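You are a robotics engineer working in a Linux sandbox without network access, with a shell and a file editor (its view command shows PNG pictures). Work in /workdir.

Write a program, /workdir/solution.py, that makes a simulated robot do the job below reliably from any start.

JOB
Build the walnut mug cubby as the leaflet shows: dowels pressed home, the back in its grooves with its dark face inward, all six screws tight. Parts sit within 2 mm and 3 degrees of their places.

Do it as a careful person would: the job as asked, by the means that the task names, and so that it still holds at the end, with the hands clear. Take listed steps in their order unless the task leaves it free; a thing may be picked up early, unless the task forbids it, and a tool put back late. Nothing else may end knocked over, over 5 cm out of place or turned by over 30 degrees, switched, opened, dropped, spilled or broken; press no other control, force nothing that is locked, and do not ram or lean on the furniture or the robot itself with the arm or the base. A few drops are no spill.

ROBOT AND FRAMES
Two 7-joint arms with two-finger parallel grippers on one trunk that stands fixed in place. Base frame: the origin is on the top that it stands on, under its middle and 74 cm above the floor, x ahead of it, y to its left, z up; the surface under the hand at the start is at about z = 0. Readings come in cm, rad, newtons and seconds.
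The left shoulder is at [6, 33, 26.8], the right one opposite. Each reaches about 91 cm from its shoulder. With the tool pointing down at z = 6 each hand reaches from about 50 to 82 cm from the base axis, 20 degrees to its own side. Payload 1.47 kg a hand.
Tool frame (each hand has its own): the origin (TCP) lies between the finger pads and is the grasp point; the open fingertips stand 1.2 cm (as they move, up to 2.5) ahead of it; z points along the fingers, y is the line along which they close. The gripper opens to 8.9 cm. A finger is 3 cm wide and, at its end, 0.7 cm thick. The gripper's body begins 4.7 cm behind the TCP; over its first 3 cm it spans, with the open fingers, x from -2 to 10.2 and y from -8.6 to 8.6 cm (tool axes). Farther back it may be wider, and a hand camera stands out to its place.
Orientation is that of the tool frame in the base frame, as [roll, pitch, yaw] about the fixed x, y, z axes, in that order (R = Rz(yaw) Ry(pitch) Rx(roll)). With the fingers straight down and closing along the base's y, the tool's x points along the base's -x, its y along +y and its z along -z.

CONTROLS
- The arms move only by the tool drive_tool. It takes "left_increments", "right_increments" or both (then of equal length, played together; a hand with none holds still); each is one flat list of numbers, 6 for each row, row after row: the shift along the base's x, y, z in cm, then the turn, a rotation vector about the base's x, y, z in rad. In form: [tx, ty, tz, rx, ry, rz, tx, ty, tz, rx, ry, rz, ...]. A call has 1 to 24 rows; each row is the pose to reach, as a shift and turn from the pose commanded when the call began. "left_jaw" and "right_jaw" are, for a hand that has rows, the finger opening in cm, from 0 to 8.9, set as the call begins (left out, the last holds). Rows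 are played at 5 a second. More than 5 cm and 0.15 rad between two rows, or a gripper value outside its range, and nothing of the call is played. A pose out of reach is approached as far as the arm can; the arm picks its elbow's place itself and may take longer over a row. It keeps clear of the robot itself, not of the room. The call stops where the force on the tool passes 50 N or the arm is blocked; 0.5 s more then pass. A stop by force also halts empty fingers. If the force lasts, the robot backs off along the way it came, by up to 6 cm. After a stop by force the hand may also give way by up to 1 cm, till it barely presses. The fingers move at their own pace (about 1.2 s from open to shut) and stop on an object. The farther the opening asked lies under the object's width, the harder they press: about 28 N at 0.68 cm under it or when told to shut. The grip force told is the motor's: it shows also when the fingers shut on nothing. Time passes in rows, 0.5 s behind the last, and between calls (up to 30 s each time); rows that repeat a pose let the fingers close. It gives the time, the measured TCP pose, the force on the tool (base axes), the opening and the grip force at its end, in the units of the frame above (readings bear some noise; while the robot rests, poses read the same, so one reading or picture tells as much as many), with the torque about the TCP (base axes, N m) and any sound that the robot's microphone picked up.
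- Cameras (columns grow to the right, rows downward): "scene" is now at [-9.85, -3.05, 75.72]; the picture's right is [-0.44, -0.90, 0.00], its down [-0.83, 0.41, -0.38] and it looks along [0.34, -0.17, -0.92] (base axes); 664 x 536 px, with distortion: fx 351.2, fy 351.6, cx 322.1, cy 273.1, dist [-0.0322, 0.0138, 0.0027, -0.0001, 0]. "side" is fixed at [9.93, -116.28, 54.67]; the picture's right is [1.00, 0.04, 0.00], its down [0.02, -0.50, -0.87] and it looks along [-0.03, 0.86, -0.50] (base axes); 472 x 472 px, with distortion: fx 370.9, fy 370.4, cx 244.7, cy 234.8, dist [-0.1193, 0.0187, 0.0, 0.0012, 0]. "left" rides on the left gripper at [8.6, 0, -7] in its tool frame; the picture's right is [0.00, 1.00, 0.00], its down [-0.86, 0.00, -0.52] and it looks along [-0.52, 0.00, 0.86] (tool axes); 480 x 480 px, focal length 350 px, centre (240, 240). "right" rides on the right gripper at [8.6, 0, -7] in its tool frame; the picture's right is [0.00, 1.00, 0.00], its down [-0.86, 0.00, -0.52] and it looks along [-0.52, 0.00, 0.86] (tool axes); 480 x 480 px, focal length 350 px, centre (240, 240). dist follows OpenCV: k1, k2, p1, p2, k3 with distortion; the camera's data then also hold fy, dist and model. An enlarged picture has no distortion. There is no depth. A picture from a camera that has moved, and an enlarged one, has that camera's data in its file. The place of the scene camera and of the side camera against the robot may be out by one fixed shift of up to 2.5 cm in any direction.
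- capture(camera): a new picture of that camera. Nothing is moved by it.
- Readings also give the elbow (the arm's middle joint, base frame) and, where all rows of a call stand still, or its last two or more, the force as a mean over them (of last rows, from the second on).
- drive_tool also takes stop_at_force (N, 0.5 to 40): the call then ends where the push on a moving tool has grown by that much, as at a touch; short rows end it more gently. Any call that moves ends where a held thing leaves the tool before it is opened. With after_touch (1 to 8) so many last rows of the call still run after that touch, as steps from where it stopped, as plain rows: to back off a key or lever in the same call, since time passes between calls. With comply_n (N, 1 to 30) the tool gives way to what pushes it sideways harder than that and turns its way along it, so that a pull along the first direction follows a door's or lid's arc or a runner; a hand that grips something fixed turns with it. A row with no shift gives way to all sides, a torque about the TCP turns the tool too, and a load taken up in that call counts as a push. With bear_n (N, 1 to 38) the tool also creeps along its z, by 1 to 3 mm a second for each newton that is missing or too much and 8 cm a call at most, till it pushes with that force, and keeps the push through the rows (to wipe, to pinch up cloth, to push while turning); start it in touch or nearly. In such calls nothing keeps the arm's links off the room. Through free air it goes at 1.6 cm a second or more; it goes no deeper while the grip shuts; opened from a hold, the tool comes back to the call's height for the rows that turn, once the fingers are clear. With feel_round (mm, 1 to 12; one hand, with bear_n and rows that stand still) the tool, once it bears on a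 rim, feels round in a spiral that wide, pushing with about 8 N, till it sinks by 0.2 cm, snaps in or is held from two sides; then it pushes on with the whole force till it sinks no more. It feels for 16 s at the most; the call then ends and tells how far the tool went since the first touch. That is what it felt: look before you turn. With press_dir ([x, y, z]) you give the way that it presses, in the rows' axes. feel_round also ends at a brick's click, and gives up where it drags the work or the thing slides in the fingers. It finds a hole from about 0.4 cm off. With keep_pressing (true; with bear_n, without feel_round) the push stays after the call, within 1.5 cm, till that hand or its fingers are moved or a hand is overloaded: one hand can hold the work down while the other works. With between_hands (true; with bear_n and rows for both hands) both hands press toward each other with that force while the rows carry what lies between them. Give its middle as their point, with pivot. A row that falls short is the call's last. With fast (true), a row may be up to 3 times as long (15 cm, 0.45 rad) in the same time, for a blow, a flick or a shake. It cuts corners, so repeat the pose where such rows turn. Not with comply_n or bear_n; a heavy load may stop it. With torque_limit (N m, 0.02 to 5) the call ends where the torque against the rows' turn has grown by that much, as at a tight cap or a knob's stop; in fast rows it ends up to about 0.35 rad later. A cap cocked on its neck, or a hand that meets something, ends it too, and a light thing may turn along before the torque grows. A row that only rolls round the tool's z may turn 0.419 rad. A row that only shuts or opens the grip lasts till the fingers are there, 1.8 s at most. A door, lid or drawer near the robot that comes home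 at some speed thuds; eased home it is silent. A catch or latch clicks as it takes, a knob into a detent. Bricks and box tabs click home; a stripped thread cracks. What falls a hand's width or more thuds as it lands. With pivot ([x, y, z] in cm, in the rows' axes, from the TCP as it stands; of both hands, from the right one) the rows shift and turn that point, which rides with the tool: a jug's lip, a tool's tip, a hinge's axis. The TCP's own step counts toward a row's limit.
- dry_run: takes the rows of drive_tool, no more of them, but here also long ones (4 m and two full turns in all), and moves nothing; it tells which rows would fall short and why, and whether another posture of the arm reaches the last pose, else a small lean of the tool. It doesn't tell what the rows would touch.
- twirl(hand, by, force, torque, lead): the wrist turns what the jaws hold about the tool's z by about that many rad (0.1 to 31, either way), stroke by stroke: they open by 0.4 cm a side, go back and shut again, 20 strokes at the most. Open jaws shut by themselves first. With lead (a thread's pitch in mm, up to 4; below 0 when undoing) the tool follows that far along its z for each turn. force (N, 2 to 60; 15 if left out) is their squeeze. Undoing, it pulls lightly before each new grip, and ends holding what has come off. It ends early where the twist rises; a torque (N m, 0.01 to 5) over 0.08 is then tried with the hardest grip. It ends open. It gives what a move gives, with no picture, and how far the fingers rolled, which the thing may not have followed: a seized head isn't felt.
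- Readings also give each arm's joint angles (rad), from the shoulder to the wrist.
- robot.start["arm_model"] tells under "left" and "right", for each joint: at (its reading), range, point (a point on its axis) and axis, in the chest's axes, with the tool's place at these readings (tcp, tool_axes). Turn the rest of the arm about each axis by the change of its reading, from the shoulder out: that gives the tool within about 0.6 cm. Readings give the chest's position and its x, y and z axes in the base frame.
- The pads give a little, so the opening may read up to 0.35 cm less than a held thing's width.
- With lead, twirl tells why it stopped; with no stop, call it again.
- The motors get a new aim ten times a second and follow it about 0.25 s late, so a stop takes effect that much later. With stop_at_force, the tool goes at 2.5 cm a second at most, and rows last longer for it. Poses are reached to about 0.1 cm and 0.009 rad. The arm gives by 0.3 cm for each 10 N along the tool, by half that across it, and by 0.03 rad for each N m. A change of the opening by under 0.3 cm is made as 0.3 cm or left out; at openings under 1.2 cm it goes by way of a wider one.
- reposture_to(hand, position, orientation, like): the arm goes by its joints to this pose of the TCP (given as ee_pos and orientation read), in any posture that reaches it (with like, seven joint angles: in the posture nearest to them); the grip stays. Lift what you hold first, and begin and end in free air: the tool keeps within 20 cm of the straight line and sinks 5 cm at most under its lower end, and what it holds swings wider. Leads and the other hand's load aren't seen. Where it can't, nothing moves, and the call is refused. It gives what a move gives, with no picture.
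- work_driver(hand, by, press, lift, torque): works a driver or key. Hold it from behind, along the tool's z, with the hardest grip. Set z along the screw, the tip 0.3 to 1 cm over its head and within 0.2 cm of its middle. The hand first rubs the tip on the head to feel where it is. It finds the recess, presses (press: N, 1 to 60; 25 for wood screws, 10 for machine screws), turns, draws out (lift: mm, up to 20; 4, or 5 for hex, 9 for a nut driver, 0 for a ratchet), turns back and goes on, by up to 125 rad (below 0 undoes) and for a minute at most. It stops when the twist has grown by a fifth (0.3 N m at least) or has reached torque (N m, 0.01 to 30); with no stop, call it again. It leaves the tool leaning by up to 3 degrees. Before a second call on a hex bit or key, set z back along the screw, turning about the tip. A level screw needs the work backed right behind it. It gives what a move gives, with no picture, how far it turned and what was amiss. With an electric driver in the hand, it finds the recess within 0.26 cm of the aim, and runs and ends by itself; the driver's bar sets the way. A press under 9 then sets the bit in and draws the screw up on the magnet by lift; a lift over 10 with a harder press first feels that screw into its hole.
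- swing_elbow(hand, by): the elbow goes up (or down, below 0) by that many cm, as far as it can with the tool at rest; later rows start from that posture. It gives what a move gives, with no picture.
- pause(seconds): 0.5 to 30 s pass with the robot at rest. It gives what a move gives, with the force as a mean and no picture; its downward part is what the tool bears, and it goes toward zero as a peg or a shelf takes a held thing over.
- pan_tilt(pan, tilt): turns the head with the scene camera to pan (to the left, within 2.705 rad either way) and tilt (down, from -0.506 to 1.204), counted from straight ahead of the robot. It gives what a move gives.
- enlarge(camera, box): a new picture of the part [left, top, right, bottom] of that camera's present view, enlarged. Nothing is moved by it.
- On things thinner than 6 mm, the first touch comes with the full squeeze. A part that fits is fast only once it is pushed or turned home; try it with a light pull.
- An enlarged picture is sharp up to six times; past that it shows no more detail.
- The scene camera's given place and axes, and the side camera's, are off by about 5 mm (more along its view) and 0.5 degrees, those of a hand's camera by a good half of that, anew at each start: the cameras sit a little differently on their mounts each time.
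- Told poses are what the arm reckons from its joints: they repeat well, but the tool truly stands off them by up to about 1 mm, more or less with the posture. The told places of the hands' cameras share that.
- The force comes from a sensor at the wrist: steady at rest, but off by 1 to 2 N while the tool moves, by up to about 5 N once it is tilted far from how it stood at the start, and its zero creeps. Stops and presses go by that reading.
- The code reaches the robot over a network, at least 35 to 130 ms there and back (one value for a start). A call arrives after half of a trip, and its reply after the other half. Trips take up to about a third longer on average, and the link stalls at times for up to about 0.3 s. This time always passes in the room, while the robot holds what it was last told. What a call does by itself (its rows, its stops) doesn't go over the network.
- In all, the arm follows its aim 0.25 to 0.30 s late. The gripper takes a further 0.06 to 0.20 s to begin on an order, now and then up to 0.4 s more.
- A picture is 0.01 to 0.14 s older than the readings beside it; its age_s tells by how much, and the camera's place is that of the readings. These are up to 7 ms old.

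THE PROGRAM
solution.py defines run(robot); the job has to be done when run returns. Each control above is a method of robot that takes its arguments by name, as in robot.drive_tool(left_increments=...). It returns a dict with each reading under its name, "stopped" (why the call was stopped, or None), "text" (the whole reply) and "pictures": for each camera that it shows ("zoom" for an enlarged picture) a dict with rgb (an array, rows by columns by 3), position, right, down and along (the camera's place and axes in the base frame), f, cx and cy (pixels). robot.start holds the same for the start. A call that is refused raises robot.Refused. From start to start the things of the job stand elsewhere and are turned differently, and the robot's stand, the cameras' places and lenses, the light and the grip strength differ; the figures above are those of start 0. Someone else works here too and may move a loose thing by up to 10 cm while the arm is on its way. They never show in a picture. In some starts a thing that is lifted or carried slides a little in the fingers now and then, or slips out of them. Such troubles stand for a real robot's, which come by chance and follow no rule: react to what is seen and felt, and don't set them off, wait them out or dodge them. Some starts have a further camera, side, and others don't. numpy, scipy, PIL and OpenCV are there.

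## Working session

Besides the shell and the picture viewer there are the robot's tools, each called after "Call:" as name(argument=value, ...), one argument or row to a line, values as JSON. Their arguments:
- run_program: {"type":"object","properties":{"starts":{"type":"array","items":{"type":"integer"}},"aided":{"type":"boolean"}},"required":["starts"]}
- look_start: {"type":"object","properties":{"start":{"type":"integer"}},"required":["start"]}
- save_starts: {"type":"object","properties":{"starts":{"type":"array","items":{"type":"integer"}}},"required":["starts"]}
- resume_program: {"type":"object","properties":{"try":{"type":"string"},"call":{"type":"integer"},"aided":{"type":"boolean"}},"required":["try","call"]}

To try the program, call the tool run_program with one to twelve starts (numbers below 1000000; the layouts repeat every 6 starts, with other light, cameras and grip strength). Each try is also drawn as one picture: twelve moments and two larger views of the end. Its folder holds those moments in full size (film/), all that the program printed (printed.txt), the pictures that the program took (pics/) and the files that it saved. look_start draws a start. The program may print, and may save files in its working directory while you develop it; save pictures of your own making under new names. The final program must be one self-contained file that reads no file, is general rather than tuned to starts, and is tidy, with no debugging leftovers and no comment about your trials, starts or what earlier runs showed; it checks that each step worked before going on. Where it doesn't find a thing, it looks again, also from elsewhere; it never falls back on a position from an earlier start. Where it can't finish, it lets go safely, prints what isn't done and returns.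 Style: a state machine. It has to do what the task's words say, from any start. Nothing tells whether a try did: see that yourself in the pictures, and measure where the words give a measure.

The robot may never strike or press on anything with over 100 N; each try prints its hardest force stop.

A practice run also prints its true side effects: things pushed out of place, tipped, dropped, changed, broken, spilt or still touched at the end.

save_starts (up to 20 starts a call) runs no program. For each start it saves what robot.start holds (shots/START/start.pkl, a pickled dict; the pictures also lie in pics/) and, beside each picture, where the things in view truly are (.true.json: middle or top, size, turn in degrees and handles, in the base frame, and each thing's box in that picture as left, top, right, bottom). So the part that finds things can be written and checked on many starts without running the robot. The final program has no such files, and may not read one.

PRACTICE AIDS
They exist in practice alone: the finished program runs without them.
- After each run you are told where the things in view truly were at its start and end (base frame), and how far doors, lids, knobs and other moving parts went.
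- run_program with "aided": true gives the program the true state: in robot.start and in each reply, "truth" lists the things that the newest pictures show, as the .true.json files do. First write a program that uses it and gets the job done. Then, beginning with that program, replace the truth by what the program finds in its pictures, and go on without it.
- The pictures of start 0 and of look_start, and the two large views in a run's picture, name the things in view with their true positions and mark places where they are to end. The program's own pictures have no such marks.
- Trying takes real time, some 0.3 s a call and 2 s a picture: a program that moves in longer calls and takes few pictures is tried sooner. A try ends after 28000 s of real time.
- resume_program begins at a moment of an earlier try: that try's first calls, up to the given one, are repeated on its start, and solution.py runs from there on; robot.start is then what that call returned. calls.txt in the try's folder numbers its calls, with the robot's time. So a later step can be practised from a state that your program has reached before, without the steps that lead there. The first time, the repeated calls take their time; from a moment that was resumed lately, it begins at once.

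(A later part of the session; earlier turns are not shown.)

```bash
cd /workdir/dev; cat kit.py; cat b_vision.py
```

```text
# ---------------------------------------------------------------- the kit
# The cubby's frame lies under the middle of its bottom: x toward its back, y to the left, z up.
# A part's frame lies in its middle, with the axes that it has in the finished cubby.

THICK, HEIGHT = 1.6, 18.3
UPPER = THICK + HEIGHT
HALF = {"bottom": (7.5, 17, 0.8), "left side": (7.5, 0.8, 9.15), "right side": (7.5, 0.8, 9.15),
        "divider": (6.85, 0.8, 9.15), "back": (0.15, 15.9, 9.65), "top": (7.5, 17, 0.8)}
PLACE = {"bottom": (0, 0, 0.8), "left side": (0, 16.2, 10.75), "right side": (0, -16.2, 10.75),
         "divider": (-0.65, 0, 10.75), "back": (6.57, 0, 10.75), "top": (0, 0, 20.7)}
HOLES = {part: [(x, PLACE[part][1], THICK) for x in (-4.8, 3.5)] for part in ("left side", "right side", "divider")}

# The rack's frame: x along its boards, y across them, z up from the table.
SLOT = {"back": -11.15, "right side": -6.0, "divider": -0.5, "left side": 5.0, "top": 11.0}
RACK_FLOOR = 0.8


def in_rack(part, slot=None):
    """The pose of a part in the rack's frame."""
    axes = {"back": np.c_[Y, -X, Z], "top": np.c_[Z, -X, -Y]}.get(part, np.c_[Z, -Y, X])
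    return pose((0, SLOT[slot or part], RACK_FLOOR + (np.abs(axes) @ HALF[part])[2]), axes)


RACK_BASE = [(pose((0, 0, 0.4)), (7, 14.5, 0.4))] + [(pose((x, 0, 2)), (1.5, 14.5, 2)) for x in (-5.5, 5.5)]
STAND = (pose((0, 0, 1.55)), (3, 9, 1.55))
BLOCK = (pose((0, 0, 3.5)), (3.5, 9.5, 3.5))
DRIVER = (pose((0, 0, 15.9)), (2.1, 2.1, 6.7))
LEAFLET = [(x, y, z) for x, z in ((-9.65, 0), (9.65, 0), (6.5, 26.5)) for y in (-21, 21)]
LEAFLET_STEPS = [(pose((0.3 * z, 0, z + 2.2)), (9.65 - 0.3 * z, 21, 2.2)) for z in np.arange(6) * 4.4]
STAND_PINS = (pose((0, 0, 3.8)), (1.9, 7.9, 0.7))
BLOCK_TOOLS = (pose((0, 0, 13.3)), (2, 6.5, 6.5))
HOLE_RADIUS = 0.39
PINS = [(x, y) for x in (-1.5, 1.5) for y in (-7.5, -4.5, -1.5, 1.5, 4.5, 7.5)]
SCREW_HEAD, DOWEL_TOP = 3.95, 4.5
DOWEL, DOWEL_HOME, DOWEL_HALF = 3.0, 3.5, (0.4, 0.4, 1.5)

# The tool's pose from a dowel's middle: it leans, so that the arm also reaches the holes near its own base.
DOWEL_GRIP = aimed((0, 0, 0.5), turn(rad(15) * Y) @ -Z, X) @ pose((-0.6, 0, -TIP))

# The tool's poses from a board's frame: in the rack, at the dowel end, and at the upper end.
RACK_GRIP = {"left side": aimed((6.5, 0, 1.5), -X, Z), "right side": aimed((8.1, 0, 1.5), -X, Z),
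             "divider": aimed((6.3, 0, 1.5), -X, Z), "back": aimed((0, 0, 8.3), -Z, -Y), "top": aimed((6.2, 0, 0), -X, -Y)}
FOOT_GRIP = aimed((-1, 0, -7.65), Z, -X)
HEAD_GRIP = aimed((0.3, 0, 7.6), -Z, X)
TOP_SPREAD = (0.5, 0.1, 0.5, 0.03, 0.05, 0.02)

# Postures, high over the table, by which the wrist that holds the top turns round without its weight twisting it.
WRIST_TURN = [(0.9, -0.5, 0, 1.3, 0.2, 2.2, 2.4), (1.5, -0.4, 0, 1.5, -0.5, 1.8, -0.4),
              (1.4, -0.3, 0, 1.6, -1.8, 1.0, -0.1), (0.9, -0.4, 0, 1.9, -2.5, 1.1, 0.4)]

DRIVER_TOP, DRIVER_TIP, DRIVER_HOLD = 22.6, 0.6, 3.3
SCREW, HEAD_RADIUS, TOP = 3.5, 0.4, UPPER + THICK
SCREW_HOLES = [(x, y, TOP) for y in (16.2, -16.2, 0) for x in (-4.8, 3.5)]

BLOCK_TOP, BLOCK_HOLE = 7.0, 0.55

# The driver's yellow body in its bit's frame, and the point of the tool about which it tilts in the fingers.
DRIVER_BODY, TILT_POINT = (pose((0, 0, -16.5)), (2.1, 2.1, 5.5)), np.array((0, 0, 1.2))

# How far the wrist turns by itself when the bit seeks a screw's recess.
SEEKING_TURN = 1.3

# ---------------------------------------------------------------- seeing

class View:
    """A picture of a hand's camera, with the camera's pose and the tool's. Colours count from the table's."""

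    def __init__(self, picture, camera_error, table_colour, opening):
        axes = nearest_rotation(np.c_[picture["right"], picture["down"], picture["along"]])
        self.picture, self.told = picture, pose(picture["position"], axes)
        self.T, self.tool = self.told @ camera_error, self.told @ inverse(MOUNT)
        self.f, self.centre = picture["f"], np.array([picture["cx"], picture["cy"]], float)
        self.rgb = cv2.GaussianBlur(np.asarray(picture["rgb"], np.float32), (0, 0), 0.8)
        self.size = np.array(self.rgb.shape[1::-1])
        colour = self.rgb / table_colour * np.mean(table_colour) + 12
        self.grey = colour.mean(2)
        self.red, self.yellow = np.moveaxis(np.log(colour[..., :2] / colour[..., 1:]), 2, 0)
        self.unwooden, self.unyellow = np.moveaxis(np.diff(colour) * (2.5, 1), 2, 0)
        reach = TIP - 1.3 * (opening / WIDE_OPEN) ** 2
        self.fingers = [(self.tool @ pose((0, s * (opening / 2 + 0.8), reach - 4)), (1.8, 0.95, 4.2)) for s in (-1, 1)]

    def pixels(self, in_camera):
        return self.centre + self.f * in_camera[..., :2] / np.maximum(in_camera[..., 2:], 0.1)

    def project(self, points):
        return self.pixels(apply(inverse(self.T), points))

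    def inside(self, pixels, border=3):
        return ((pixels > border) & (pixels < self.size - 1 - border)).all(-1)

    def at_height(self, pixels, z):
        rays = np.concatenate([(pixels - self.centre) / self.f, np.ones(np.shape(pixels)[:-1] + (1,))], -1)
        rays = rays @ self.T[:3, :3].T
        return self.T[:3, 3] + rays * ((z - self.T[2, 3]) / np.minimum(rays[..., 2], -1e-3))[..., None]

    def meets(self, points, boxes):
        """How far before each point, in cm, the line of sight through it first meets one of the boxes."""
        before = np.full(len(points), -np.inf)
        for T, half in boxes:
            eye = apply(inverse(T), self.T[:3, 3])
            ray = apply(inverse(T), points) - eye + 1e-9
            a, b = (np.negative(half) - eye) / ray, (np.array(half) - eye) / ray
            enter, leave = np.minimum(a, b).max(-1), np.maximum(a, b).min(-1)
            hit = (enter < leave) & (leave > 0)
            before = np.maximum(before, np.where(hit, (1 - enter) * np.linalg.norm(ray, axis=-1), -np.inf))
        return before

    def sees(self, points, boxes=()):
        """Which points lie in the picture and are hidden neither by the fingers nor by these boxes."""
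        return self.inside(self.project(points)) & (self.meets(points, [*self.fingers, *boxes]) < 0.25)


def table_colour(views):
    """The commonest colour in the middle of the table."""
    points = np.mgrid[0:60, -36:36, 0:1].reshape(3, -1).T.astype(float)
    colours = np.concatenate([view.rgb[tuple(view.project(points[view.sees(points)]).astype(int).T[::-1])]
                              for view in views])
    colours = np.log(colours + 1)
    middle = np.median(colours, 0)
    for spread in (0.3, 0.15, 0.08):
        off = colours - middle
        middle = colours[np.abs(off - 0.7 * off.mean(1, keepdims=True)).max(1) < spread].mean(0)
    return np.exp(middle)


def corners(T, half):
    return apply(T, np.mgrid[-1:2:2, -1:2:2, -1:2:2].reshape(3, -1).T * half)


def is_wood(view):
    return view.red > 0.1


def is_pale_wood(view):
    return (view.red > 0.08) & (view.yellow > 0.08) & (view.grey > 0.4 * np.percentile(view.grey, 70))


def is_yellow(view):
    return view.yellow > 0.65


def is_not_table(view):
    tint = np.hypot(cv2.blur(view.red, (5, 5)), cv2.blur(view.yellow, (5, 5)))
    return ndimage.binary_closing(tint > 0.035, np.ones((3, 3)), 4, border_value=1)


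# For each thing: its colour, the bounds of x and y, the turns and the spacing to try, and the least score to accept.
SEARCH = {"rack": (is_wood, (10, -90), (50, 90), range(-36, 37, 12), 5.0, 0.65),
          "cubby": (is_wood, (10, -70), (50, 70), (-30, 0, 30), 4.0, 0.7),
          "driver": (is_yellow, (0, -95), (60, 95), (0,), 2.5, 0.35),
          "block": (is_wood, (0, -95), (60, 95), range(-60, 91, 30), 2.5, 0.55),
          "stand": (is_pale_wood, (-3, -95), (50, 95), range(-60, 91, 30), 2.5, 0.6),
          "leaflet": (is_not_table, (38, -60), (72, 60), (-20, 0, 20), 6.0, 0.3)}


class Silhouettes:
    """Finds where on the table a thing stands by laying its shape over the patches of its colour."""

    SHRINK = 3

    def __init__(self, views, colour, solids, hiders=()):
        self.views, self.solids = views, [np.array(solid, float) for solid in solids]
        self.middle = np.concatenate(self.solids).mean(0)
        self.masks = [cv2.resize(colour(view).astype(np.float32), tuple(view.size // self.SHRINK),
                                 interpolation=cv2.INTER_AREA) for view in views]
        self.clear = [1 - self.draw(view, [corners(*box) for box in (*view.fingers, *hiders)]) for view in views]

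    def draw(self, view, solids):
        canvas = np.zeros(view.size[::-1] // self.SHRINK, np.uint8)
        for solid in solids:
            outline = cv2.convexHull(np.clip((view.project(solid) / self.SHRINK - 0.5) * 8, -3e4, 3e4).astype(np.int32))
            cv2.fillConvexPoly(canvas, outline, 1, shift=3)
        return canvas

    def score(self, place):
        """The share of the colour inside the shape, less its share in a band around it."""
        T, sums = flat(*place), np.zeros(4)
        solids = [apply(T, solid) for solid in self.solids]
        for view, mask, clear in zip(self.views, self.masks, self.clear):
            if view.inside(view.project(apply(T, self.middle)), -0.25 * view.size[0]):
                shape = self.draw(view, solids)
                band = (cv2.dilate(shape, np.ones((7, 7))) - shape) & clear
                shape &= clear
                sums += [cv2.mean(mask, shape)[0] * shape.sum(), shape.sum(), cv2.mean(mask, band)[0] * band.sum(), band.sum()]
        return sums[0] / (sums[1] + 15) - (sums[2] + 10) / (sums[3] + 20)

    def find(self, low, high, yaws, spacing):
        """The best pose with x and y between these bounds, and its score."""
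        grid = np.mgrid[low[0]:high[0]:spacing, low[1]:high[1]:spacing, 0:1].reshape(3, -1).T
        probes = grid + (0, 0, self.middle[2])
        hits, misses = np.zeros((2, len(grid)))
        for view, mask in zip(self.views, self.masks):
            seen = view.sees(probes)
            on = sample(cv2.dilate(mask, np.ones((3, 3))), view.project(probes) / self.SHRINK) > 0.5
            hits, misses = hits + (seen & on), misses + (seen & ~on)
        places = [(x, y, yaw) for x, y, _ in grid[hits > 2 * misses] for yaw in yaws]
        if not places:
            return None, 0.0
        best = [self.climb(np.array(place), spacing / 2) for place in sorted(places, key=self.score)[-3:]]
        score, place = max(best, key=lambda found: found[0])
        return flat(*place), score

    def climb(self, place, step):
        score, size = self.score(place), np.linalg.norm(np.ptp(np.concatenate(self.solids), axis=0)[:2]) / 2
        while step > 0.15:
            tries = place + step * np.mgrid[-1:2, -1:2, -1:2].reshape(3, -1).T * (1, 1, 1 / size)
            scores = [self.score(p) for p in tries]
            if max(scores) > score:
                score, place = max(scores), tries[int(np.argmax(scores))]
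            else:
                step /= 2
        return score, place


def sample(image, pixels):
    return ndimage.map_coordinates(image, [pixels[..., 1] - 0.5, pixels[..., 0] - 0.5], order=1, mode="nearest")


RING = 16


def box_outline(T, half, eye, rounding, spacing=0.4):
    """Rows (point, direction, way out) along the rounded edges of a box that bound it as seen from the eye."""
    facing, core = apply(inverse(T), eye), np.array(half) - rounding
    rows = [np.zeros((0, 3, 3))]
    for axis in range(3):
        a, b = (axis + 1) % 3, (axis + 2) % 3
        reach = max(core[axis] - 0.18, 0)
        for sa, sb in ((1, 1), (1, -1), (-1, 1), (-1, -1)):
            first, second = sa * facing[a] > core[a], sb * facing[b] > core[b]
            if first != second:
                edge = np.zeros((max(int(2 * reach / spacing) + 1, 8 * (reach > 0)), 3, 3))
                edge[:, 0, axis], edge[:, 1, axis] = np.linspace(-reach, reach, len(edge)), 1
                edge[:, 0, a], edge[:, 0, b] = sa * core[a], sb * core[b]
                out = unit(np.cross(edge[0, 1], edge[0, 0] - facing))
                edge[:, 2] = out * np.sign(sa * out[a] + sb * out[b])
                edge[:, 0] += rounding * edge[:, 2]
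                rows.append(edge)
    rows = np.concatenate(rows) @ T[:3, :3].T
    rows[:, 0] += T[:3, 3]
    return rows


def ring_outline(centres, radius):
    """The same for level circles."""
    angles = np.linspace(0, 2 * np.pi, RING, endpoint=False)
    out = np.c_[np.cos(angles), np.sin(angles), 0 * angles]
    rows = [np.stack([c + radius * out, np.cross(Z, out), out], 1) for c in np.reshape(centres, (-1, 3))]
    return np.concatenate([np.zeros((0, 3, 3)), *rows])


class Sighting:
    """The edges of one rigid thing in one view: the outline of its boxes, or else its round spots.

    `place` gives the thing's pose from the numbers that are sought. The image is lower inside the edges."""

    def __init__(self, view, place, boxes=(), hiders=(), rings=None, image=None, camera=None, rounding=0.12):
        self.view, self.place, self.boxes, self.hiders, self.rings = view, place, boxes, hiders, rings
        self.image = image if image is not None else view.unwooden if rings is None else view.grey
        self.camera = camera or (lambda numbers: view.T)
        self.rounding = rounding

    def in_camera(self, numbers, points):
        return apply(inverse(self.camera(numbers)) @ self.place(numbers), points)

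    def visible(self, T):
        """The edge rows that are in sight; of an outline, those that have no other box right beside them."""
        view, solids = self.view, [*self.hiders, *((T @ B, half) for B, half in self.boxes)]
        if self.rings is not None:
            seen = view.sees(apply(T, self.rings[:, 0]), solids)
            return self.rings[np.repeat(seen.reshape(-1, RING).all(1), RING)]
        eye = apply(inverse(T), view.T[:3, 3])
        rows = np.concatenate([box_outline(B, half, eye, self.rounding) for B, half in self.boxes])
        free = [np.isinf(view.meets(apply(T, rows[:, 0] + (gap + 0.42 * self.rounding) * rows[:, 2]), solids))
                for gap in (0.03, 0.25)]
        return rows[view.sees(apply(T, rows[:, 0]), self.hiders) & free[0] & free[1]]

    def search(self, numbers, reach):
        """Looks for each edge point within `reach` cm across the edge."""
        view, rows = self.view, self.visible(self.place(numbers))
        reach = reach if self.rings is None else min(reach, 0.5)
        points = self.in_camera(numbers, rows[:, 0])
        pixels = view.pixels(points)
        along, out = (view.pixels(self.in_camera(numbers, rows[:, 0] + 0.05 * rows[:, k])) - pixels for k in (1, 2))
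        along /= np.linalg.norm(along, axis=1, keepdims=True) + 1e-9
        normal = along[:, ::-1] * (1, -1)
        normal *= np.sign((normal * out).sum(1))[:, None]
        scale = points[:, 2] / view.f
        span = int(np.clip(reach / np.median(scale), 2, 70)) + 2 if len(rows) else 2
        offsets = np.arange(-span, span + 1)
        grid = pixels[:, None] + offsets[:, None] * normal[:, None]
        profile = np.mean([sample(self.image, grid + s * along[:, None]) for s in (-1.5, 0, 1.5)], 0)
        rise = ndimage.gaussian_filter1d(profile, 0.8, axis=1, order=1, mode="nearest") * view.inside(grid, 1)
        peaks = (rise[:, 1:-1] >= rise[:, :-2]) & (rise[:, 1:-1] > rise[:, 2:])
        best = 1 + np.argmax(peaks * rise[:, 1:-1] * (1 - 0.4 * np.abs(offsets[1:-1]) / span), 1)
        before, top, after = (rise[np.arange(len(rows)), best + k] for k in (-1, 0, 1))
        found = (top > 2) & (top >= np.maximum(before, after)) & (top > before + after - top)
        offset = offsets[best] + 0.5 * (before - after) / np.minimum(before - 2 * top + after, -1e-9)
        if self.rings is not None and len(rows):
            swell = np.median((offset * scale).reshape(-1, 2, RING // 2).mean(1), 1)
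            offset -= np.repeat(np.clip(swell, -0.08, 0.08), RING) / scale
        self.expected, self.points = len(rows), rows[found, 0]
        self.normal, self.scale = normal[found], scale[found]
        self.target = (pixels + offset[:, None] * normal)[found]
        inner, outer = (sample(view.red, self.target + k * self.normal) for k in (-2, 0.5))
        shaded = (outer > 0.5 * inner) & (self.rings is None)  # more wood lies beyond: a narrow face in the shade
        self.trust = np.where(shaded & (shaded.sum() < 0.6 * len(shaded)), 0.15, 1)

    def misfit(self, numbers):
        """How far, in cm, each edge point that was found lies from the model; the last number is the blur's share."""
        pixels = self.view.pixels(self.in_camera(numbers, self.points))
        blur = numbers[-1] * (self.rings is None)
        return (((pixels - self.target) * self.normal).sum(1) - blur) * self.scale

    def support(self, numbers, tolerance=0.05):
        close = np.abs(self.misfit(numbers)) < np.maximum(tolerance, 0.8 * self.scale)
        return close.sum() / max(self.expected, 1)


class Fit:
    """The numbers that lay the models of some sightings best onto their pictures."""

    def __init__(self, sightings, spread, reach):
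        spread = np.r_[spread, 0.3]
        numbers = np.zeros(len(spread))
        for reach in [*np.geomspace(reach, 0.15, int(np.log(reach / 0.15) / 0.5) + 2), 0.15]:
            for sighting in sightings:
                sighting.search(numbers, reach)
            for _ in range(4):
                misfit = self.misfit(sightings, numbers)
                noise = np.maximum(reach / 5, 0.5 * np.concatenate([s.scale for s in sightings]))
                weight = 0.5 * np.concatenate([s.trust for s in sightings]) / (noise * (1 + (misfit / noise) ** 2) ** 0.7)
                J = np.stack([self.misfit(sightings, numbers + 1e-3 * d) - misfit for d in np.diag(spread)], 1) * 1e3
                J *= weight[:, None]
                information = J.T @ J + np.eye(len(spread))
                numbers = numbers - spread * np.linalg.solve(information, J.T @ (weight * misfit) + numbers / spread)
        self.sightings, self.solution, self.numbers = sightings, numbers, numbers[:-1]
        self.doubt = (np.sqrt(np.diag(np.linalg.inv(information))) * spread)[:-1]
        self.supports = [s.support(numbers) for s in sightings]
        self.support = np.average(self.supports, weights=[s.expected + 1e-9 for s in sightings])

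    def share(self, tolerance):
        """The share of the edge points in sight that lie within this distance of the model."""
        for sighting in self.sightings:
            sighting.search(self.solution, 2 * tolerance)
        close = sum(s.support(self.solution, tolerance) * s.expected for s in self.sightings)
        return close / max(sum(s.expected for s in self.sightings), 20)

    @staticmethod
    def misfit(sightings, numbers):
        return np.concatenate([s.misfit(numbers) for s in sightings])


def dowel_slide(view, T):
    """How much lower than the pose T says the end of a held dowel is seen."""
    slide = np.arange(-0.8, 1.6, 0.02)
    end = np.outer(slide + DOWEL / 2 + 0.12, -Z)
    yellow = np.mean([sample(view.yellow, view.project(apply(T, end + y * Y))) for y in (-0.1, 0, 0.1)], 0)
    fall = -ndimage.gaussian_filter1d(yellow, 4, order=1, mode="nearest") / 0.02
    log("dowel slide", slide[np.argmax(fall)], fall.max())
    return slide[np.argmax(fall)] if fall.max() > 0.35 else 0.0


def driver_pose(view, bit, shift, tilt):
    """The bit's pose in the tool's frame, by the driver's yellow body; that may have shifted and tilted by so much."""
    def placed(start, n):
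        return turned(shifted(start, n[:3]), (*n[3:5], 0), TILT_POINT)

    for slide, lean in [(slide, lean) for lean in (0, 0.08, -0.08) for slide in (0, 1.2, -1, 2.4)]:
        start = placed(bit, (0, 0, slide, 0, lean))
        body = Sighting(view, lambda n: view.tool @ placed(start, n), [DRIVER_BODY], image=view.unyellow, rounding=0.7)
        fit = Fit([body], (shift, shift, 0.5, tilt / 2, tilt), 0.6)
        log("body", slide, lean, fit.numbers, fit.support, body.expected)
        if fit.support > 0.85 and body.expected > 8:
            return placed(start, fit.numbers)
    raise Trouble("the driver isn't seen in the hand")


def screw_hangs(view, bit):
    """Whether a steel shank, bluer than what lies beside it, is seen under the bit."""
    line = np.outer(np.linspace(1.2, 2.9, 12), Z)
    across = np.array([sample(view.yellow, view.project(apply(view.tool @ bit, line + y * Y)))
                       for y in (-0.6, -0.12, 0, 0.12, 0.6)])
    log("shank", np.median(across[[0, 4]].min(0) - across[1:4].min(0)))
    return np.median(across[[0, 4]].min(0) - across[1:4].min(0)) > 0.05


def spot_offset(view, point, radius, image):
    """How far from a point a round spot is seen, which is lower in the image than what is around it; or None."""
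    rim = Sighting(view, lambda n: pose((*n[:2], 0)), rings=ring_outline(point, radius), image=image)
    fit = Fit([rim], (0.2, 0.2), 0.5)
    log("spot", fit.numbers, fit.support, rim.expected)
    return np.r_[fit.numbers, 0] if fit.support > 0.6 else None


def screw_head(view, point):
    return spot_offset(view, point, HEAD_RADIUS, 100 * view.red)


def head_height(view, hole):
    """How far over the mouth of a hole a screw's head is seen; or None."""
    offsets = {height: screw_head(view, hole + height * Z) for height in np.arange(8) * 0.3}
    seen = [height for height, off in offsets.items() if off is not None]
    return min(seen, key=lambda height: np.linalg.norm(offsets[height]), default=None)
```

```bash
cd /workdir/dev; cat -n d_job.py | sed -n 1,330p
```

```text
     1	
     2	
     3	# ---------------------------------------------------------------- the job
     4	
     5	class Job(Table):
     6	    """The states of the job. Each does one step, checks it and gives the next state; after a Trouble it is tried again."""
     7	
     8	    TRIES = 6
     9	
    10	    def __init__(self, robot):
    11	        super().__init__(robot)
    12	        self.dowels, self.screws = [], []
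    13	        self.part = self.hole = self.spot = None
    14	        self.holster = self.driver = self.screw_on = self.worked = self.stalled = None
    15	        self.bit_error = np.zeros(3)
    16	        self.visits, self.tries, self.pending = Counter(), 0, self.calibrate
    17	
    18	    @property
    19	    def again(self):
    20	        return self.tries > 1
    21	
    22	    def enter(self, state):
    23	        """Counts the tries at a state since the last progress, and gives up after too many."""
    24	        key = state.__name__, len(self.built), len(self.filled)
    25	        self.visits[key] += 1
    26	        self.tries = self.visits[key]
    27	        return state if self.tries <= self.TRIES else self.give_up
    28	
    29	    def next_step(self):
    30	        """Chooses the leaflet's next step."""
    31	        for self.part in PLACE:
    32	            for self.hole in HOLES.get(self.part, ()):
    33	                if self.hole not in self.filled:
    34	                    return self.fetch_dowel
    35	            if self.part not in self.built:
    36	                return self.fetch_board
    37	        for self.hole in SCREW_HOLES:
    38	            if self.hole not in self.filled:
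    39	                return self.fetch_screw if self.main.held else self.fetch_driver
    40	        return self.return_driver if self.main.held else self.finish
    41	
    42	    # getting ready
    43	
    44	    def survey(self):
    45	        """Both hands look over the whole table from above."""
    46	        cell = self.cell
    47	        left, right = cell.hands
    48	        cell.boxes["unseen"] = [(pose((45, 0, 10)), (30, 100, 10)), (pose((50, 0, 13.5)), (25, 100, 13.5))]
    49	        for hand in cell.hands:
    50	            hand.jaw(WIDE_OPEN)
    51	            hand.follow([shifted(hand.T, max(40 - hand.T[2, 3], 0) * Z)], 4.5)
    52	        pictures = {left: [], right: []}
    53	        for x, step in ((30, 0), (38, 14), (24, -14)):
    54	            for hand, y in ((left, 66), (right, -2), (right, -34), (right, -66), (left, 34)):
    55	                y = np.clip(y + step, -70, 70)
    56	                hand.travel(viewpoint((x, y, 60), (x, y, 0), X))
    57	                pictures[hand].append(hand.look().picture)
    58	            for hand in cell.hands:
    59	                hand.table_colour = table_colour([hand.view(picture) for picture in pictures[hand]])
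    60	            views = [hand.view(picture) for hand in cell.hands for picture in pictures[hand]]
    61	            for thing in SEARCH:
    62	                if thing not in self.place and (thing != "block" or "driver" in self.place):
    63	                    self.search(thing, views, self.place["driver"][:3, 3] if thing == "block" else None, 8.0)
    64	            if len(self.place) == len(SEARCH):
    65	                break
    66	        else:
    67	            raise Trouble("not found: " + ", ".join(thing for thing in SEARCH if thing not in self.place))
    68	        del cell.boxes["unseen"]
    69	        self.main, self.far = (left, right) if self.place["cubby"][1, 3] > 0 else (right, left)
    70	        self.park(self.far)
    71	        return self.square_up
    72	
    73	    def square_up(self):
    74	        """Slides the bottom to the building site under the shut fingertips."""
    75	        hand = self.far if self.main.held else self.main
    76	        for tolerance in np.linspace(0.6, 1.7, 12):
    77	            self.find("cubby")
    78	            spots, misses = self.off_site()
    79	            log("site", self.building_site(), "cubby", self.place["cubby"], misses)
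    80	            if misses.max() < tolerance:
    81	                return self.pending
    82	            spot = spots[0] if misses[0] > 2.0 else spots[np.argmax(misses)]
    83	            start, goal = apply(self.place["cubby"], spot), apply(self.building_site(), spot)
    84	            if hand is self.far:
    85	                self.park(self.main)
    86	            inward = unit((hand.base - start) * (1, 1, 0))
    87	            presses = [aimed(start + 0.6 * Z, lean * inward - Z, turn(heading * Z) @ inward) @ pose((0, 0, -TIP))
    88	                       for lean in (0.2, 0.35) for heading in rad((180, 90, -90))]
    89	            ways = [[shifted(press, 4 * Z), press, shifted(press, goal - start)] for press in presses]
    90	            hand.jaw(0)
    91	            above, press, end = ways[hand.choose(ways)]
    92	            hand.travel(above, press, end)
    93	            hand.line(shifted(press, Z))
    94	            if hand.touch(shifted(press, -0.9 * Z), 4):
    95	                hand.drive([hand.aim] * 4 + between(hand.aim, shifted(hand.aim, goal - start), 0.6, 0.1)[:20],
    96	                           bear_n=14, press_dir=floats(-Z))
    97	            hand.rise(6)
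    98	            hand.jaw(WIDE_OPEN)
    99	            if hand is self.far:
   100	                self.park(hand)
   101	        raise Trouble("the bottom doesn't come to lie where it can be worked on")
   102	
   103	    def calibrate(self):
   104	        """Finds how the main hand's camera sits on its mount, from looks at the bottom from several sides."""
   105	        hand, T, views = self.main, self.place["cubby"], []
   106	        for eye, up in (((0, 0, 36), X), ((13, 0, 30), X), ((3, 17, 30), Y), ((3, -17, 30), -Y)):
   107	            hand.travel(viewpoint(apply(T, eye), apply(T, (0, 0, THICK)), up))
   108	            views.append(hand.look())
   109	
   110	        def camera(k):
   111	            return lambda n: shifted(views[k].told @ moved(np.eye(4), n[3:9]), n[9 + 3 * k:12 + 3 * k])
   112	
   113	        sightings = [sighting for k, view in enumerate(views) for sighting in self.sightings("cubby", view, camera(k))]
   114	        fit = Fit(sightings, (1, 1, 0.05, *[0.3] * 3, *[0.006] * 3, *[0.04] * 3 * len(views)), 1.0)
   115	        log("calibration", fit.numbers[:9], fit.supports, fit.doubt[:9])
   116	        if min(fit.supports[::2]) < 0.5:
   117	            return self.square_up
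   118	        hand.camera_error = moved(np.eye(4), fit.numbers[3:9])
   119	        self.note("cubby", T @ flat(*fit.numbers[:3]))
   120	        return self.sort_pins
   121	
   122	    def sort_pins(self):
   123	        """Tells the screws in the stand from the dowels by their colour."""
   124	        self.find("stand")
   125	        heads = apply(self.place["stand"], [(*pin, SCREW_HEAD) for pin in PINS])
   126	        view = self.main.look(heads)
   127	        redness = sample(view.red, view.project(heads))
   128	        order = np.argsort(redness)
   129	        log("pins", redness)
   130	        if redness[order[6]] - redness[order[5]] < 0.04:
   131	            raise Trouble("the screws can't be told from the dowels")
   132	        self.screws, self.dowels = [PINS[k] for k in order[:6]], [PINS[k] for k in order[6:]]
   133	        return self.next_step()
   134	
   135	    # pressing and feeling with the shut fingertips
   136	
   137	    def press_home(self, spot, R, force, sway=None):
   138	        """Presses down on a spot, rocking along `sway`; tells whether it went home."""
   139	        hand, home = self.main, pose(spot, R) @ pose((0, 0, -TIP))
   140	        hand.line(shifted(home, 2.6 * Z))
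   141	        hand.jaw(0)
   142	        rest, stalls = hand.force, 0
   143	        hand.touch(shifted(home, -0.3 * Z), 3, 0.3)
   144	        for _ in range(20):
   145	            before, push = hand.T[2, 3], hand.force - rest
   146	            goal = shifted(hand.aim, np.r_[0.035 * push[:2], -np.clip(0.025 * (force + 2 - push[2]), -0.3, 0.6)])
   147	            rows, firm = between(hand.aim, goal, 0.25, 0.1), push[2] > 0.8 * force
   148	            if firm and sway is not None:
   149	                rows += [shifted(goal, np.sin(k * np.pi / 4) * sway) for k in range(1, 17)] + [goal]
   150	            stopped = hand.drive(rows)
   151	            height = hand.T[2, 3] - home[2, 3]
   152	            log("   press", hand.force - rest, "height", height, stopped)
   153	            stalls += firm and hand.T[2, 3] > before - 0.04
   154	            if stopped or height < -0.8 or stalls > (height > 0.05) * 2:
   155	                break
   156	        log("pressed", height, hand.force - rest, stopped)
   157	        hand.line(shifted(home, 3.5 * Z), 1.0)
   158	        return -0.75 < height < 0.12
   159	
   160	    def upright_at(self, point):
   161	        """The tool's pose with the shut fingertips on a point of the cubby."""
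   162	        T = self.place["cubby"]
   163	        return aimed(apply(T, point), -Z, T[:3, 0]) @ pose((0, 0, -TIP))
   164	
   165	    def height_at(self, point, force, start=1.5):
   166	        """How far above a point of the cubby the shut fingertips meet something, pushing with this force."""
   167	        hand, home = self.main, self.upright_at(point)
   168	        hand.jaw(0)
   169	        hand.travel(shifted(home, (start + 3) * Z), home)
   170	        hand.line(shifted(home, start * Z))
   171	        hand.touch(shifted(home, -0.8 * Z), force, 0.2)
   172	        height = hand.T[2, 3] - home[2, 3]
   173	        log("height", point, height)
   174	        hand.line(shifted(home, (start + 3) * Z))
   175	        return height
   176	
   177	    # the dowels
   178	
   179	    def fetch_dowel(self):
   180	        hand = self.main
   181	        pin = min(self.dowels, key=lambda pin: np.linalg.norm(apply(self.place["stand"], (*pin, 0)) - hand.base))
   182	        headings = [heading + twist for twist in rad((0, 15, -15)) for heading in self.outward("stand", pin, 4)]
   183	        hand.jaw(1.9)
   184	        grip, _ = self.approach("stand", [flat(*pin, h, DOWEL_TOP - DOWEL / 2) @ DOWEL_GRIP for h in headings], 6)
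   185	        hand.line(drawn_back(grip, 1.8))
   186	        hand.touch(grip, 5)
   187	        if hand.T[2, 3] > grip[2, 3] + 0.35 or not hand.grasp(2 * DOWEL_HALF[0]):
   188	            hand.jaw(1.9)
   189	            hand.line(drawn_back(grip, 6))
   190	            raise Trouble("the fingers don't get the dowel")
   191	        hand.carry(inverse(hand.T) @ grip @ inverse(DOWEL_GRIP), DOWEL_HALF)
   192	        self.dowels.remove(pin)
   193	        hand.follow([shifted(hand.aim, 2.1 * Z), drawn_back(shifted(hand.aim, 2.1 * Z), 4)], 1.0)
   194	        return self.set_dowel
   195	
   196	    def set_dowel(self):
   197	        """Puts the dowel into its hole as far as the fingers can push it."""
   198	        hand, hole = self.main, self.hole
   199	        rims = [flat(*hole[:2], heading, THICK + DOWEL / 2) @ inverse(hand.held[0]) for heading in self.outward("cubby", hole, 12)]
   200	        rim, view = self.approach("cubby", rims, 4)
   201	        slide = dowel_slide(view, view.tool @ hand.held[0])
   202	        if abs(slide) > 0.15:
   203	            hand.carry(hand.held[0] @ pose(-slide * Z), DOWEL_HALF)
   204	            rim = shifted(rim, slide * Z)
   205	        hand.line(shifted(rim, 0.5 * Z))
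   206	        hand.touch(shifted(rim, -0.9 * Z), 4, 0.15)
   207	        log("sunk", rim[:3, 3] - hand.T[:3, 3])
   208	        if hand.T[2, 3] > rim[2, 3] - 0.28:
   209	            hand.bear(8, -Z, feel_round=4)
   210	            log("felt", rim[:3, 3] - hand.T[:3, 3], self.cell.reply["stopped"])
   211	        if hand.T[2, 3] > rim[2, 3] - 0.28 or np.linalg.norm((hand.T - rim)[:2, 3]) > 0.7:
   212	            hand.rise(4)
   213	            raise Trouble("the dowel doesn't find its hole")
   214	        if hand.T[2, 3] > rim[2, 3] - 1.0:
   215	            hand.touch(shifted(hand.aim, (rim[2, 3] - 1.4 - hand.T[2, 3]) * Z), 11, 0.1)
   216	        log("pushed", rim[:3, 3] - hand.T[:3, 3])
   217	        self.spot = inverse(self.place["cubby"]) @ pose((*(hand.T @ hand.held[0])[:2, 3], DOWEL_HOME), hand.aim[:3, :3])
   218	        hand.release(2.0)
   219	        hand.rise(2.5)
   220	        return self.press_dowel
   221	
   222	    def press_dowel(self):
   223	        hand = self.main
   224	        if self.again:
   225	            self.approach("cubby", [self.spot @ pose((0, 0, -TIP))], 6)
   226	        spot = self.place["cubby"] @ self.spot
   227	        if not self.press_home(spot[:3, 3], spot[:3, :3], 34 if self.again else 27):
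   228	            raise Trouble("the dowel isn't home")
   229	        self.filled.append(self.hole)
   230	        return self.next_step()
   231	
   232	    # boards in the hands
   233	
   234	    def fetch_board(self):
   235	        hand, part = self.main, self.part
   236	        thickness = 2 * min(HALF[part])
   237	        self.find("rack")
   238	        hand.jaw(thickness + 1.6)
   239	        _, view = self.approach("rack", [in_rack(part) @ RACK_GRIP[part]], 12)
   240	        grip = self.locate_in_rack(part, view) @ RACK_GRIP[part]
   241	        hand.line(shifted(grip, 5 * Z))
   242	        hand.touch(grip, 6)
   243	        log("at board", hand.T[:3, 3] - grip[:3, 3])
   244	        if hand.T[2, 3] > grip[2, 3] + 0.7 or not hand.grasp(thickness):
   245	            hand.jaw(thickness + 1.6)
   246	            hand.rise(8)
   247	            raise Trouble(f"the fingers don't get the {part}")
   248	        hand.carry(pose(apply(inverse(hand.T), grip[:3, 3]) * (1, 0, 1)) @ inverse(RACK_GRIP[part]), HALF[part])
   249	        self.racked.remove(part)
   250	        self.note("rack")
   251	        return self.lift_board
   252	
   253	    def lift_board(self):
   254	        hand = self.main
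   255	        others = max(corners(*box)[:, 2].max() for box in self.shapes("rack"))
   256	        for height, pace in ((RACK_FLOOR + 5, 1.0), (others + 4, 2.0)):
   257	            lowest = corners(*self.loads()[0])[:, 2].min()
   258	            hand.rise(max(height - lowest, 0), pace)
   259	        return {"back": self.start_back, "top": self.pass_top}.get(self.part, self.pass_foot)
   260	
   261	    def meeting(self, x, y, heading):
   262	        """A board's pose in the air between the arms, lying flat with its z toward the main arm's side."""
   263	        side = self.main.side
   264	        along, across = (np.array([np.cos(a), side * np.sin(a), 0]) for a in (rad(heading), rad(heading + 90)))
   265	        return pose((x, y * side, 42), np.c_[across, np.cross(along, across), along])
   266	
   267	    def hand_over(self, giver, meetings, grip):
   268	        """The giver holds the board at one of the meetings, and the other hand takes it there by this grip."""
   269	        taker = giver.other
   270	        if giver.held:
   271	            if self.again:
   272	                self.park(taker)
   273	            holds = [T @ inverse(giver.held[0]) for T in meetings]
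   274	            hold = holds[giver.choose([[T, drawn_back(T, 8)] for T in holds])]
   275	            giver.travel(hold, drawn_back(hold, 8))
   276	            T = giver.T @ giver.held[0] @ grip
   277	            taker.jaw(4.5)
   278	            taker.travel(shifted(drawn_back(T, 8), 7 * Z), drawn_back(T, 8), T)
   279	            views = [taker.look()]
   280	            self.measure_held(giver, views)
   281	            taker.line(drawn_back(giver.T @ giver.held[0] @ grip, 8))
   282	            self.measure_held(giver, views + [taker.look()])
   283	            board, half = giver.T @ giver.held[0], giver.held[1]
   284	            T = board @ grip
   285	            taker.line(drawn_back(T, 5))
   286	            taker.touch(T, 6)
   287	            log("took", apply(inverse(T), taker.T[:3, 3]), taker.force)
   288	            if np.linalg.norm((taker.T - T)[:3, 3]) > 0.8 or not taker.grasp(THICK):
   289	                taker.jaw(4.5)
   290	                taker.line(drawn_back(T, 8))
   291	                raise Trouble(f"the {taker.name} hand doesn't get the {self.part}")
   292	            taker.carry(inverse(taker.T) @ board, half)
   293	            giver.release(4.5)
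   294	        giver.line(drawn_back(giver.aim, 8))
   295	
   296	    # the sides and the divider
   297	
   298	    def pass_foot(self):
   299	        self.hand_over(self.main, [self.meeting(43, 0, 75), self.meeting(43, -8, 60)], FOOT_GRIP)
   300	        return self.pass_head
   301	
   302	    def pass_head(self):
   303	        self.hand_over(self.far, [self.meeting(43, 0, 90), self.meeting(43, -8, 90)], HEAD_GRIP)
   304	        return self.set_upright
   305	
   306	    def set_upright(self):
   307	        """Sets a side or the divider on its dowels, and lets go only once it is stuck on them."""
   308	        hand, part, seat = self.main, self.part, pose(PLACE[self.part])
   309	        self.park(self.far)
   310	        aside = shifted(seat, (2.2, 4 * hand.side, 0) if part == "divider" else (0, 5 * np.sign(seat[1, 3]), 0))
   311	        _, view = self.approach("cubby", [aside @ inverse(hand.held[0])], 4.0)
   312	        self.measure_held(hand, [view, hand.look(apply(hand.T @ hand.held[0], np.array(HALF[part]) * (1, 0, -1)), 4)])
   313	        on_dowels = self.place["cubby"] @ shifted(seat, (DOWEL_HOME - THICK) * Z) @ inverse(hand.held[0])
   314	
   315	        def sink(x, y):
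   316	            T = shifted(on_dowels, self.place["cubby"][:3, :2] @ (x, y))
   317	            hand.line(shifted(T, 1.2 * Z))
   318	            hand.line(shifted(T, 0.5 * Z))
   319	            hand.touch(shifted(T, -1.9 * Z), 9, 0.12)
   320	            depth = T[2, 3] - hand.T[2, 3]
   321	            log("sink", x, y, depth)
   322	            return depth
   323	
   324	        hanging = hand.weigh()
   325	        beside_holes = sink(1.0, 0)
   326	        self.sticks(hanging)
   327	        for offset in ((0, 0), (0.13, 0), (-0.13, 0), (0, 0.12), (0, -0.12), (0.26, 0), (-0.26, 0)):
   328	            if abs(beside_holes) > 0.6:
   329	                break
   330	            hand.rise(0.8)
```

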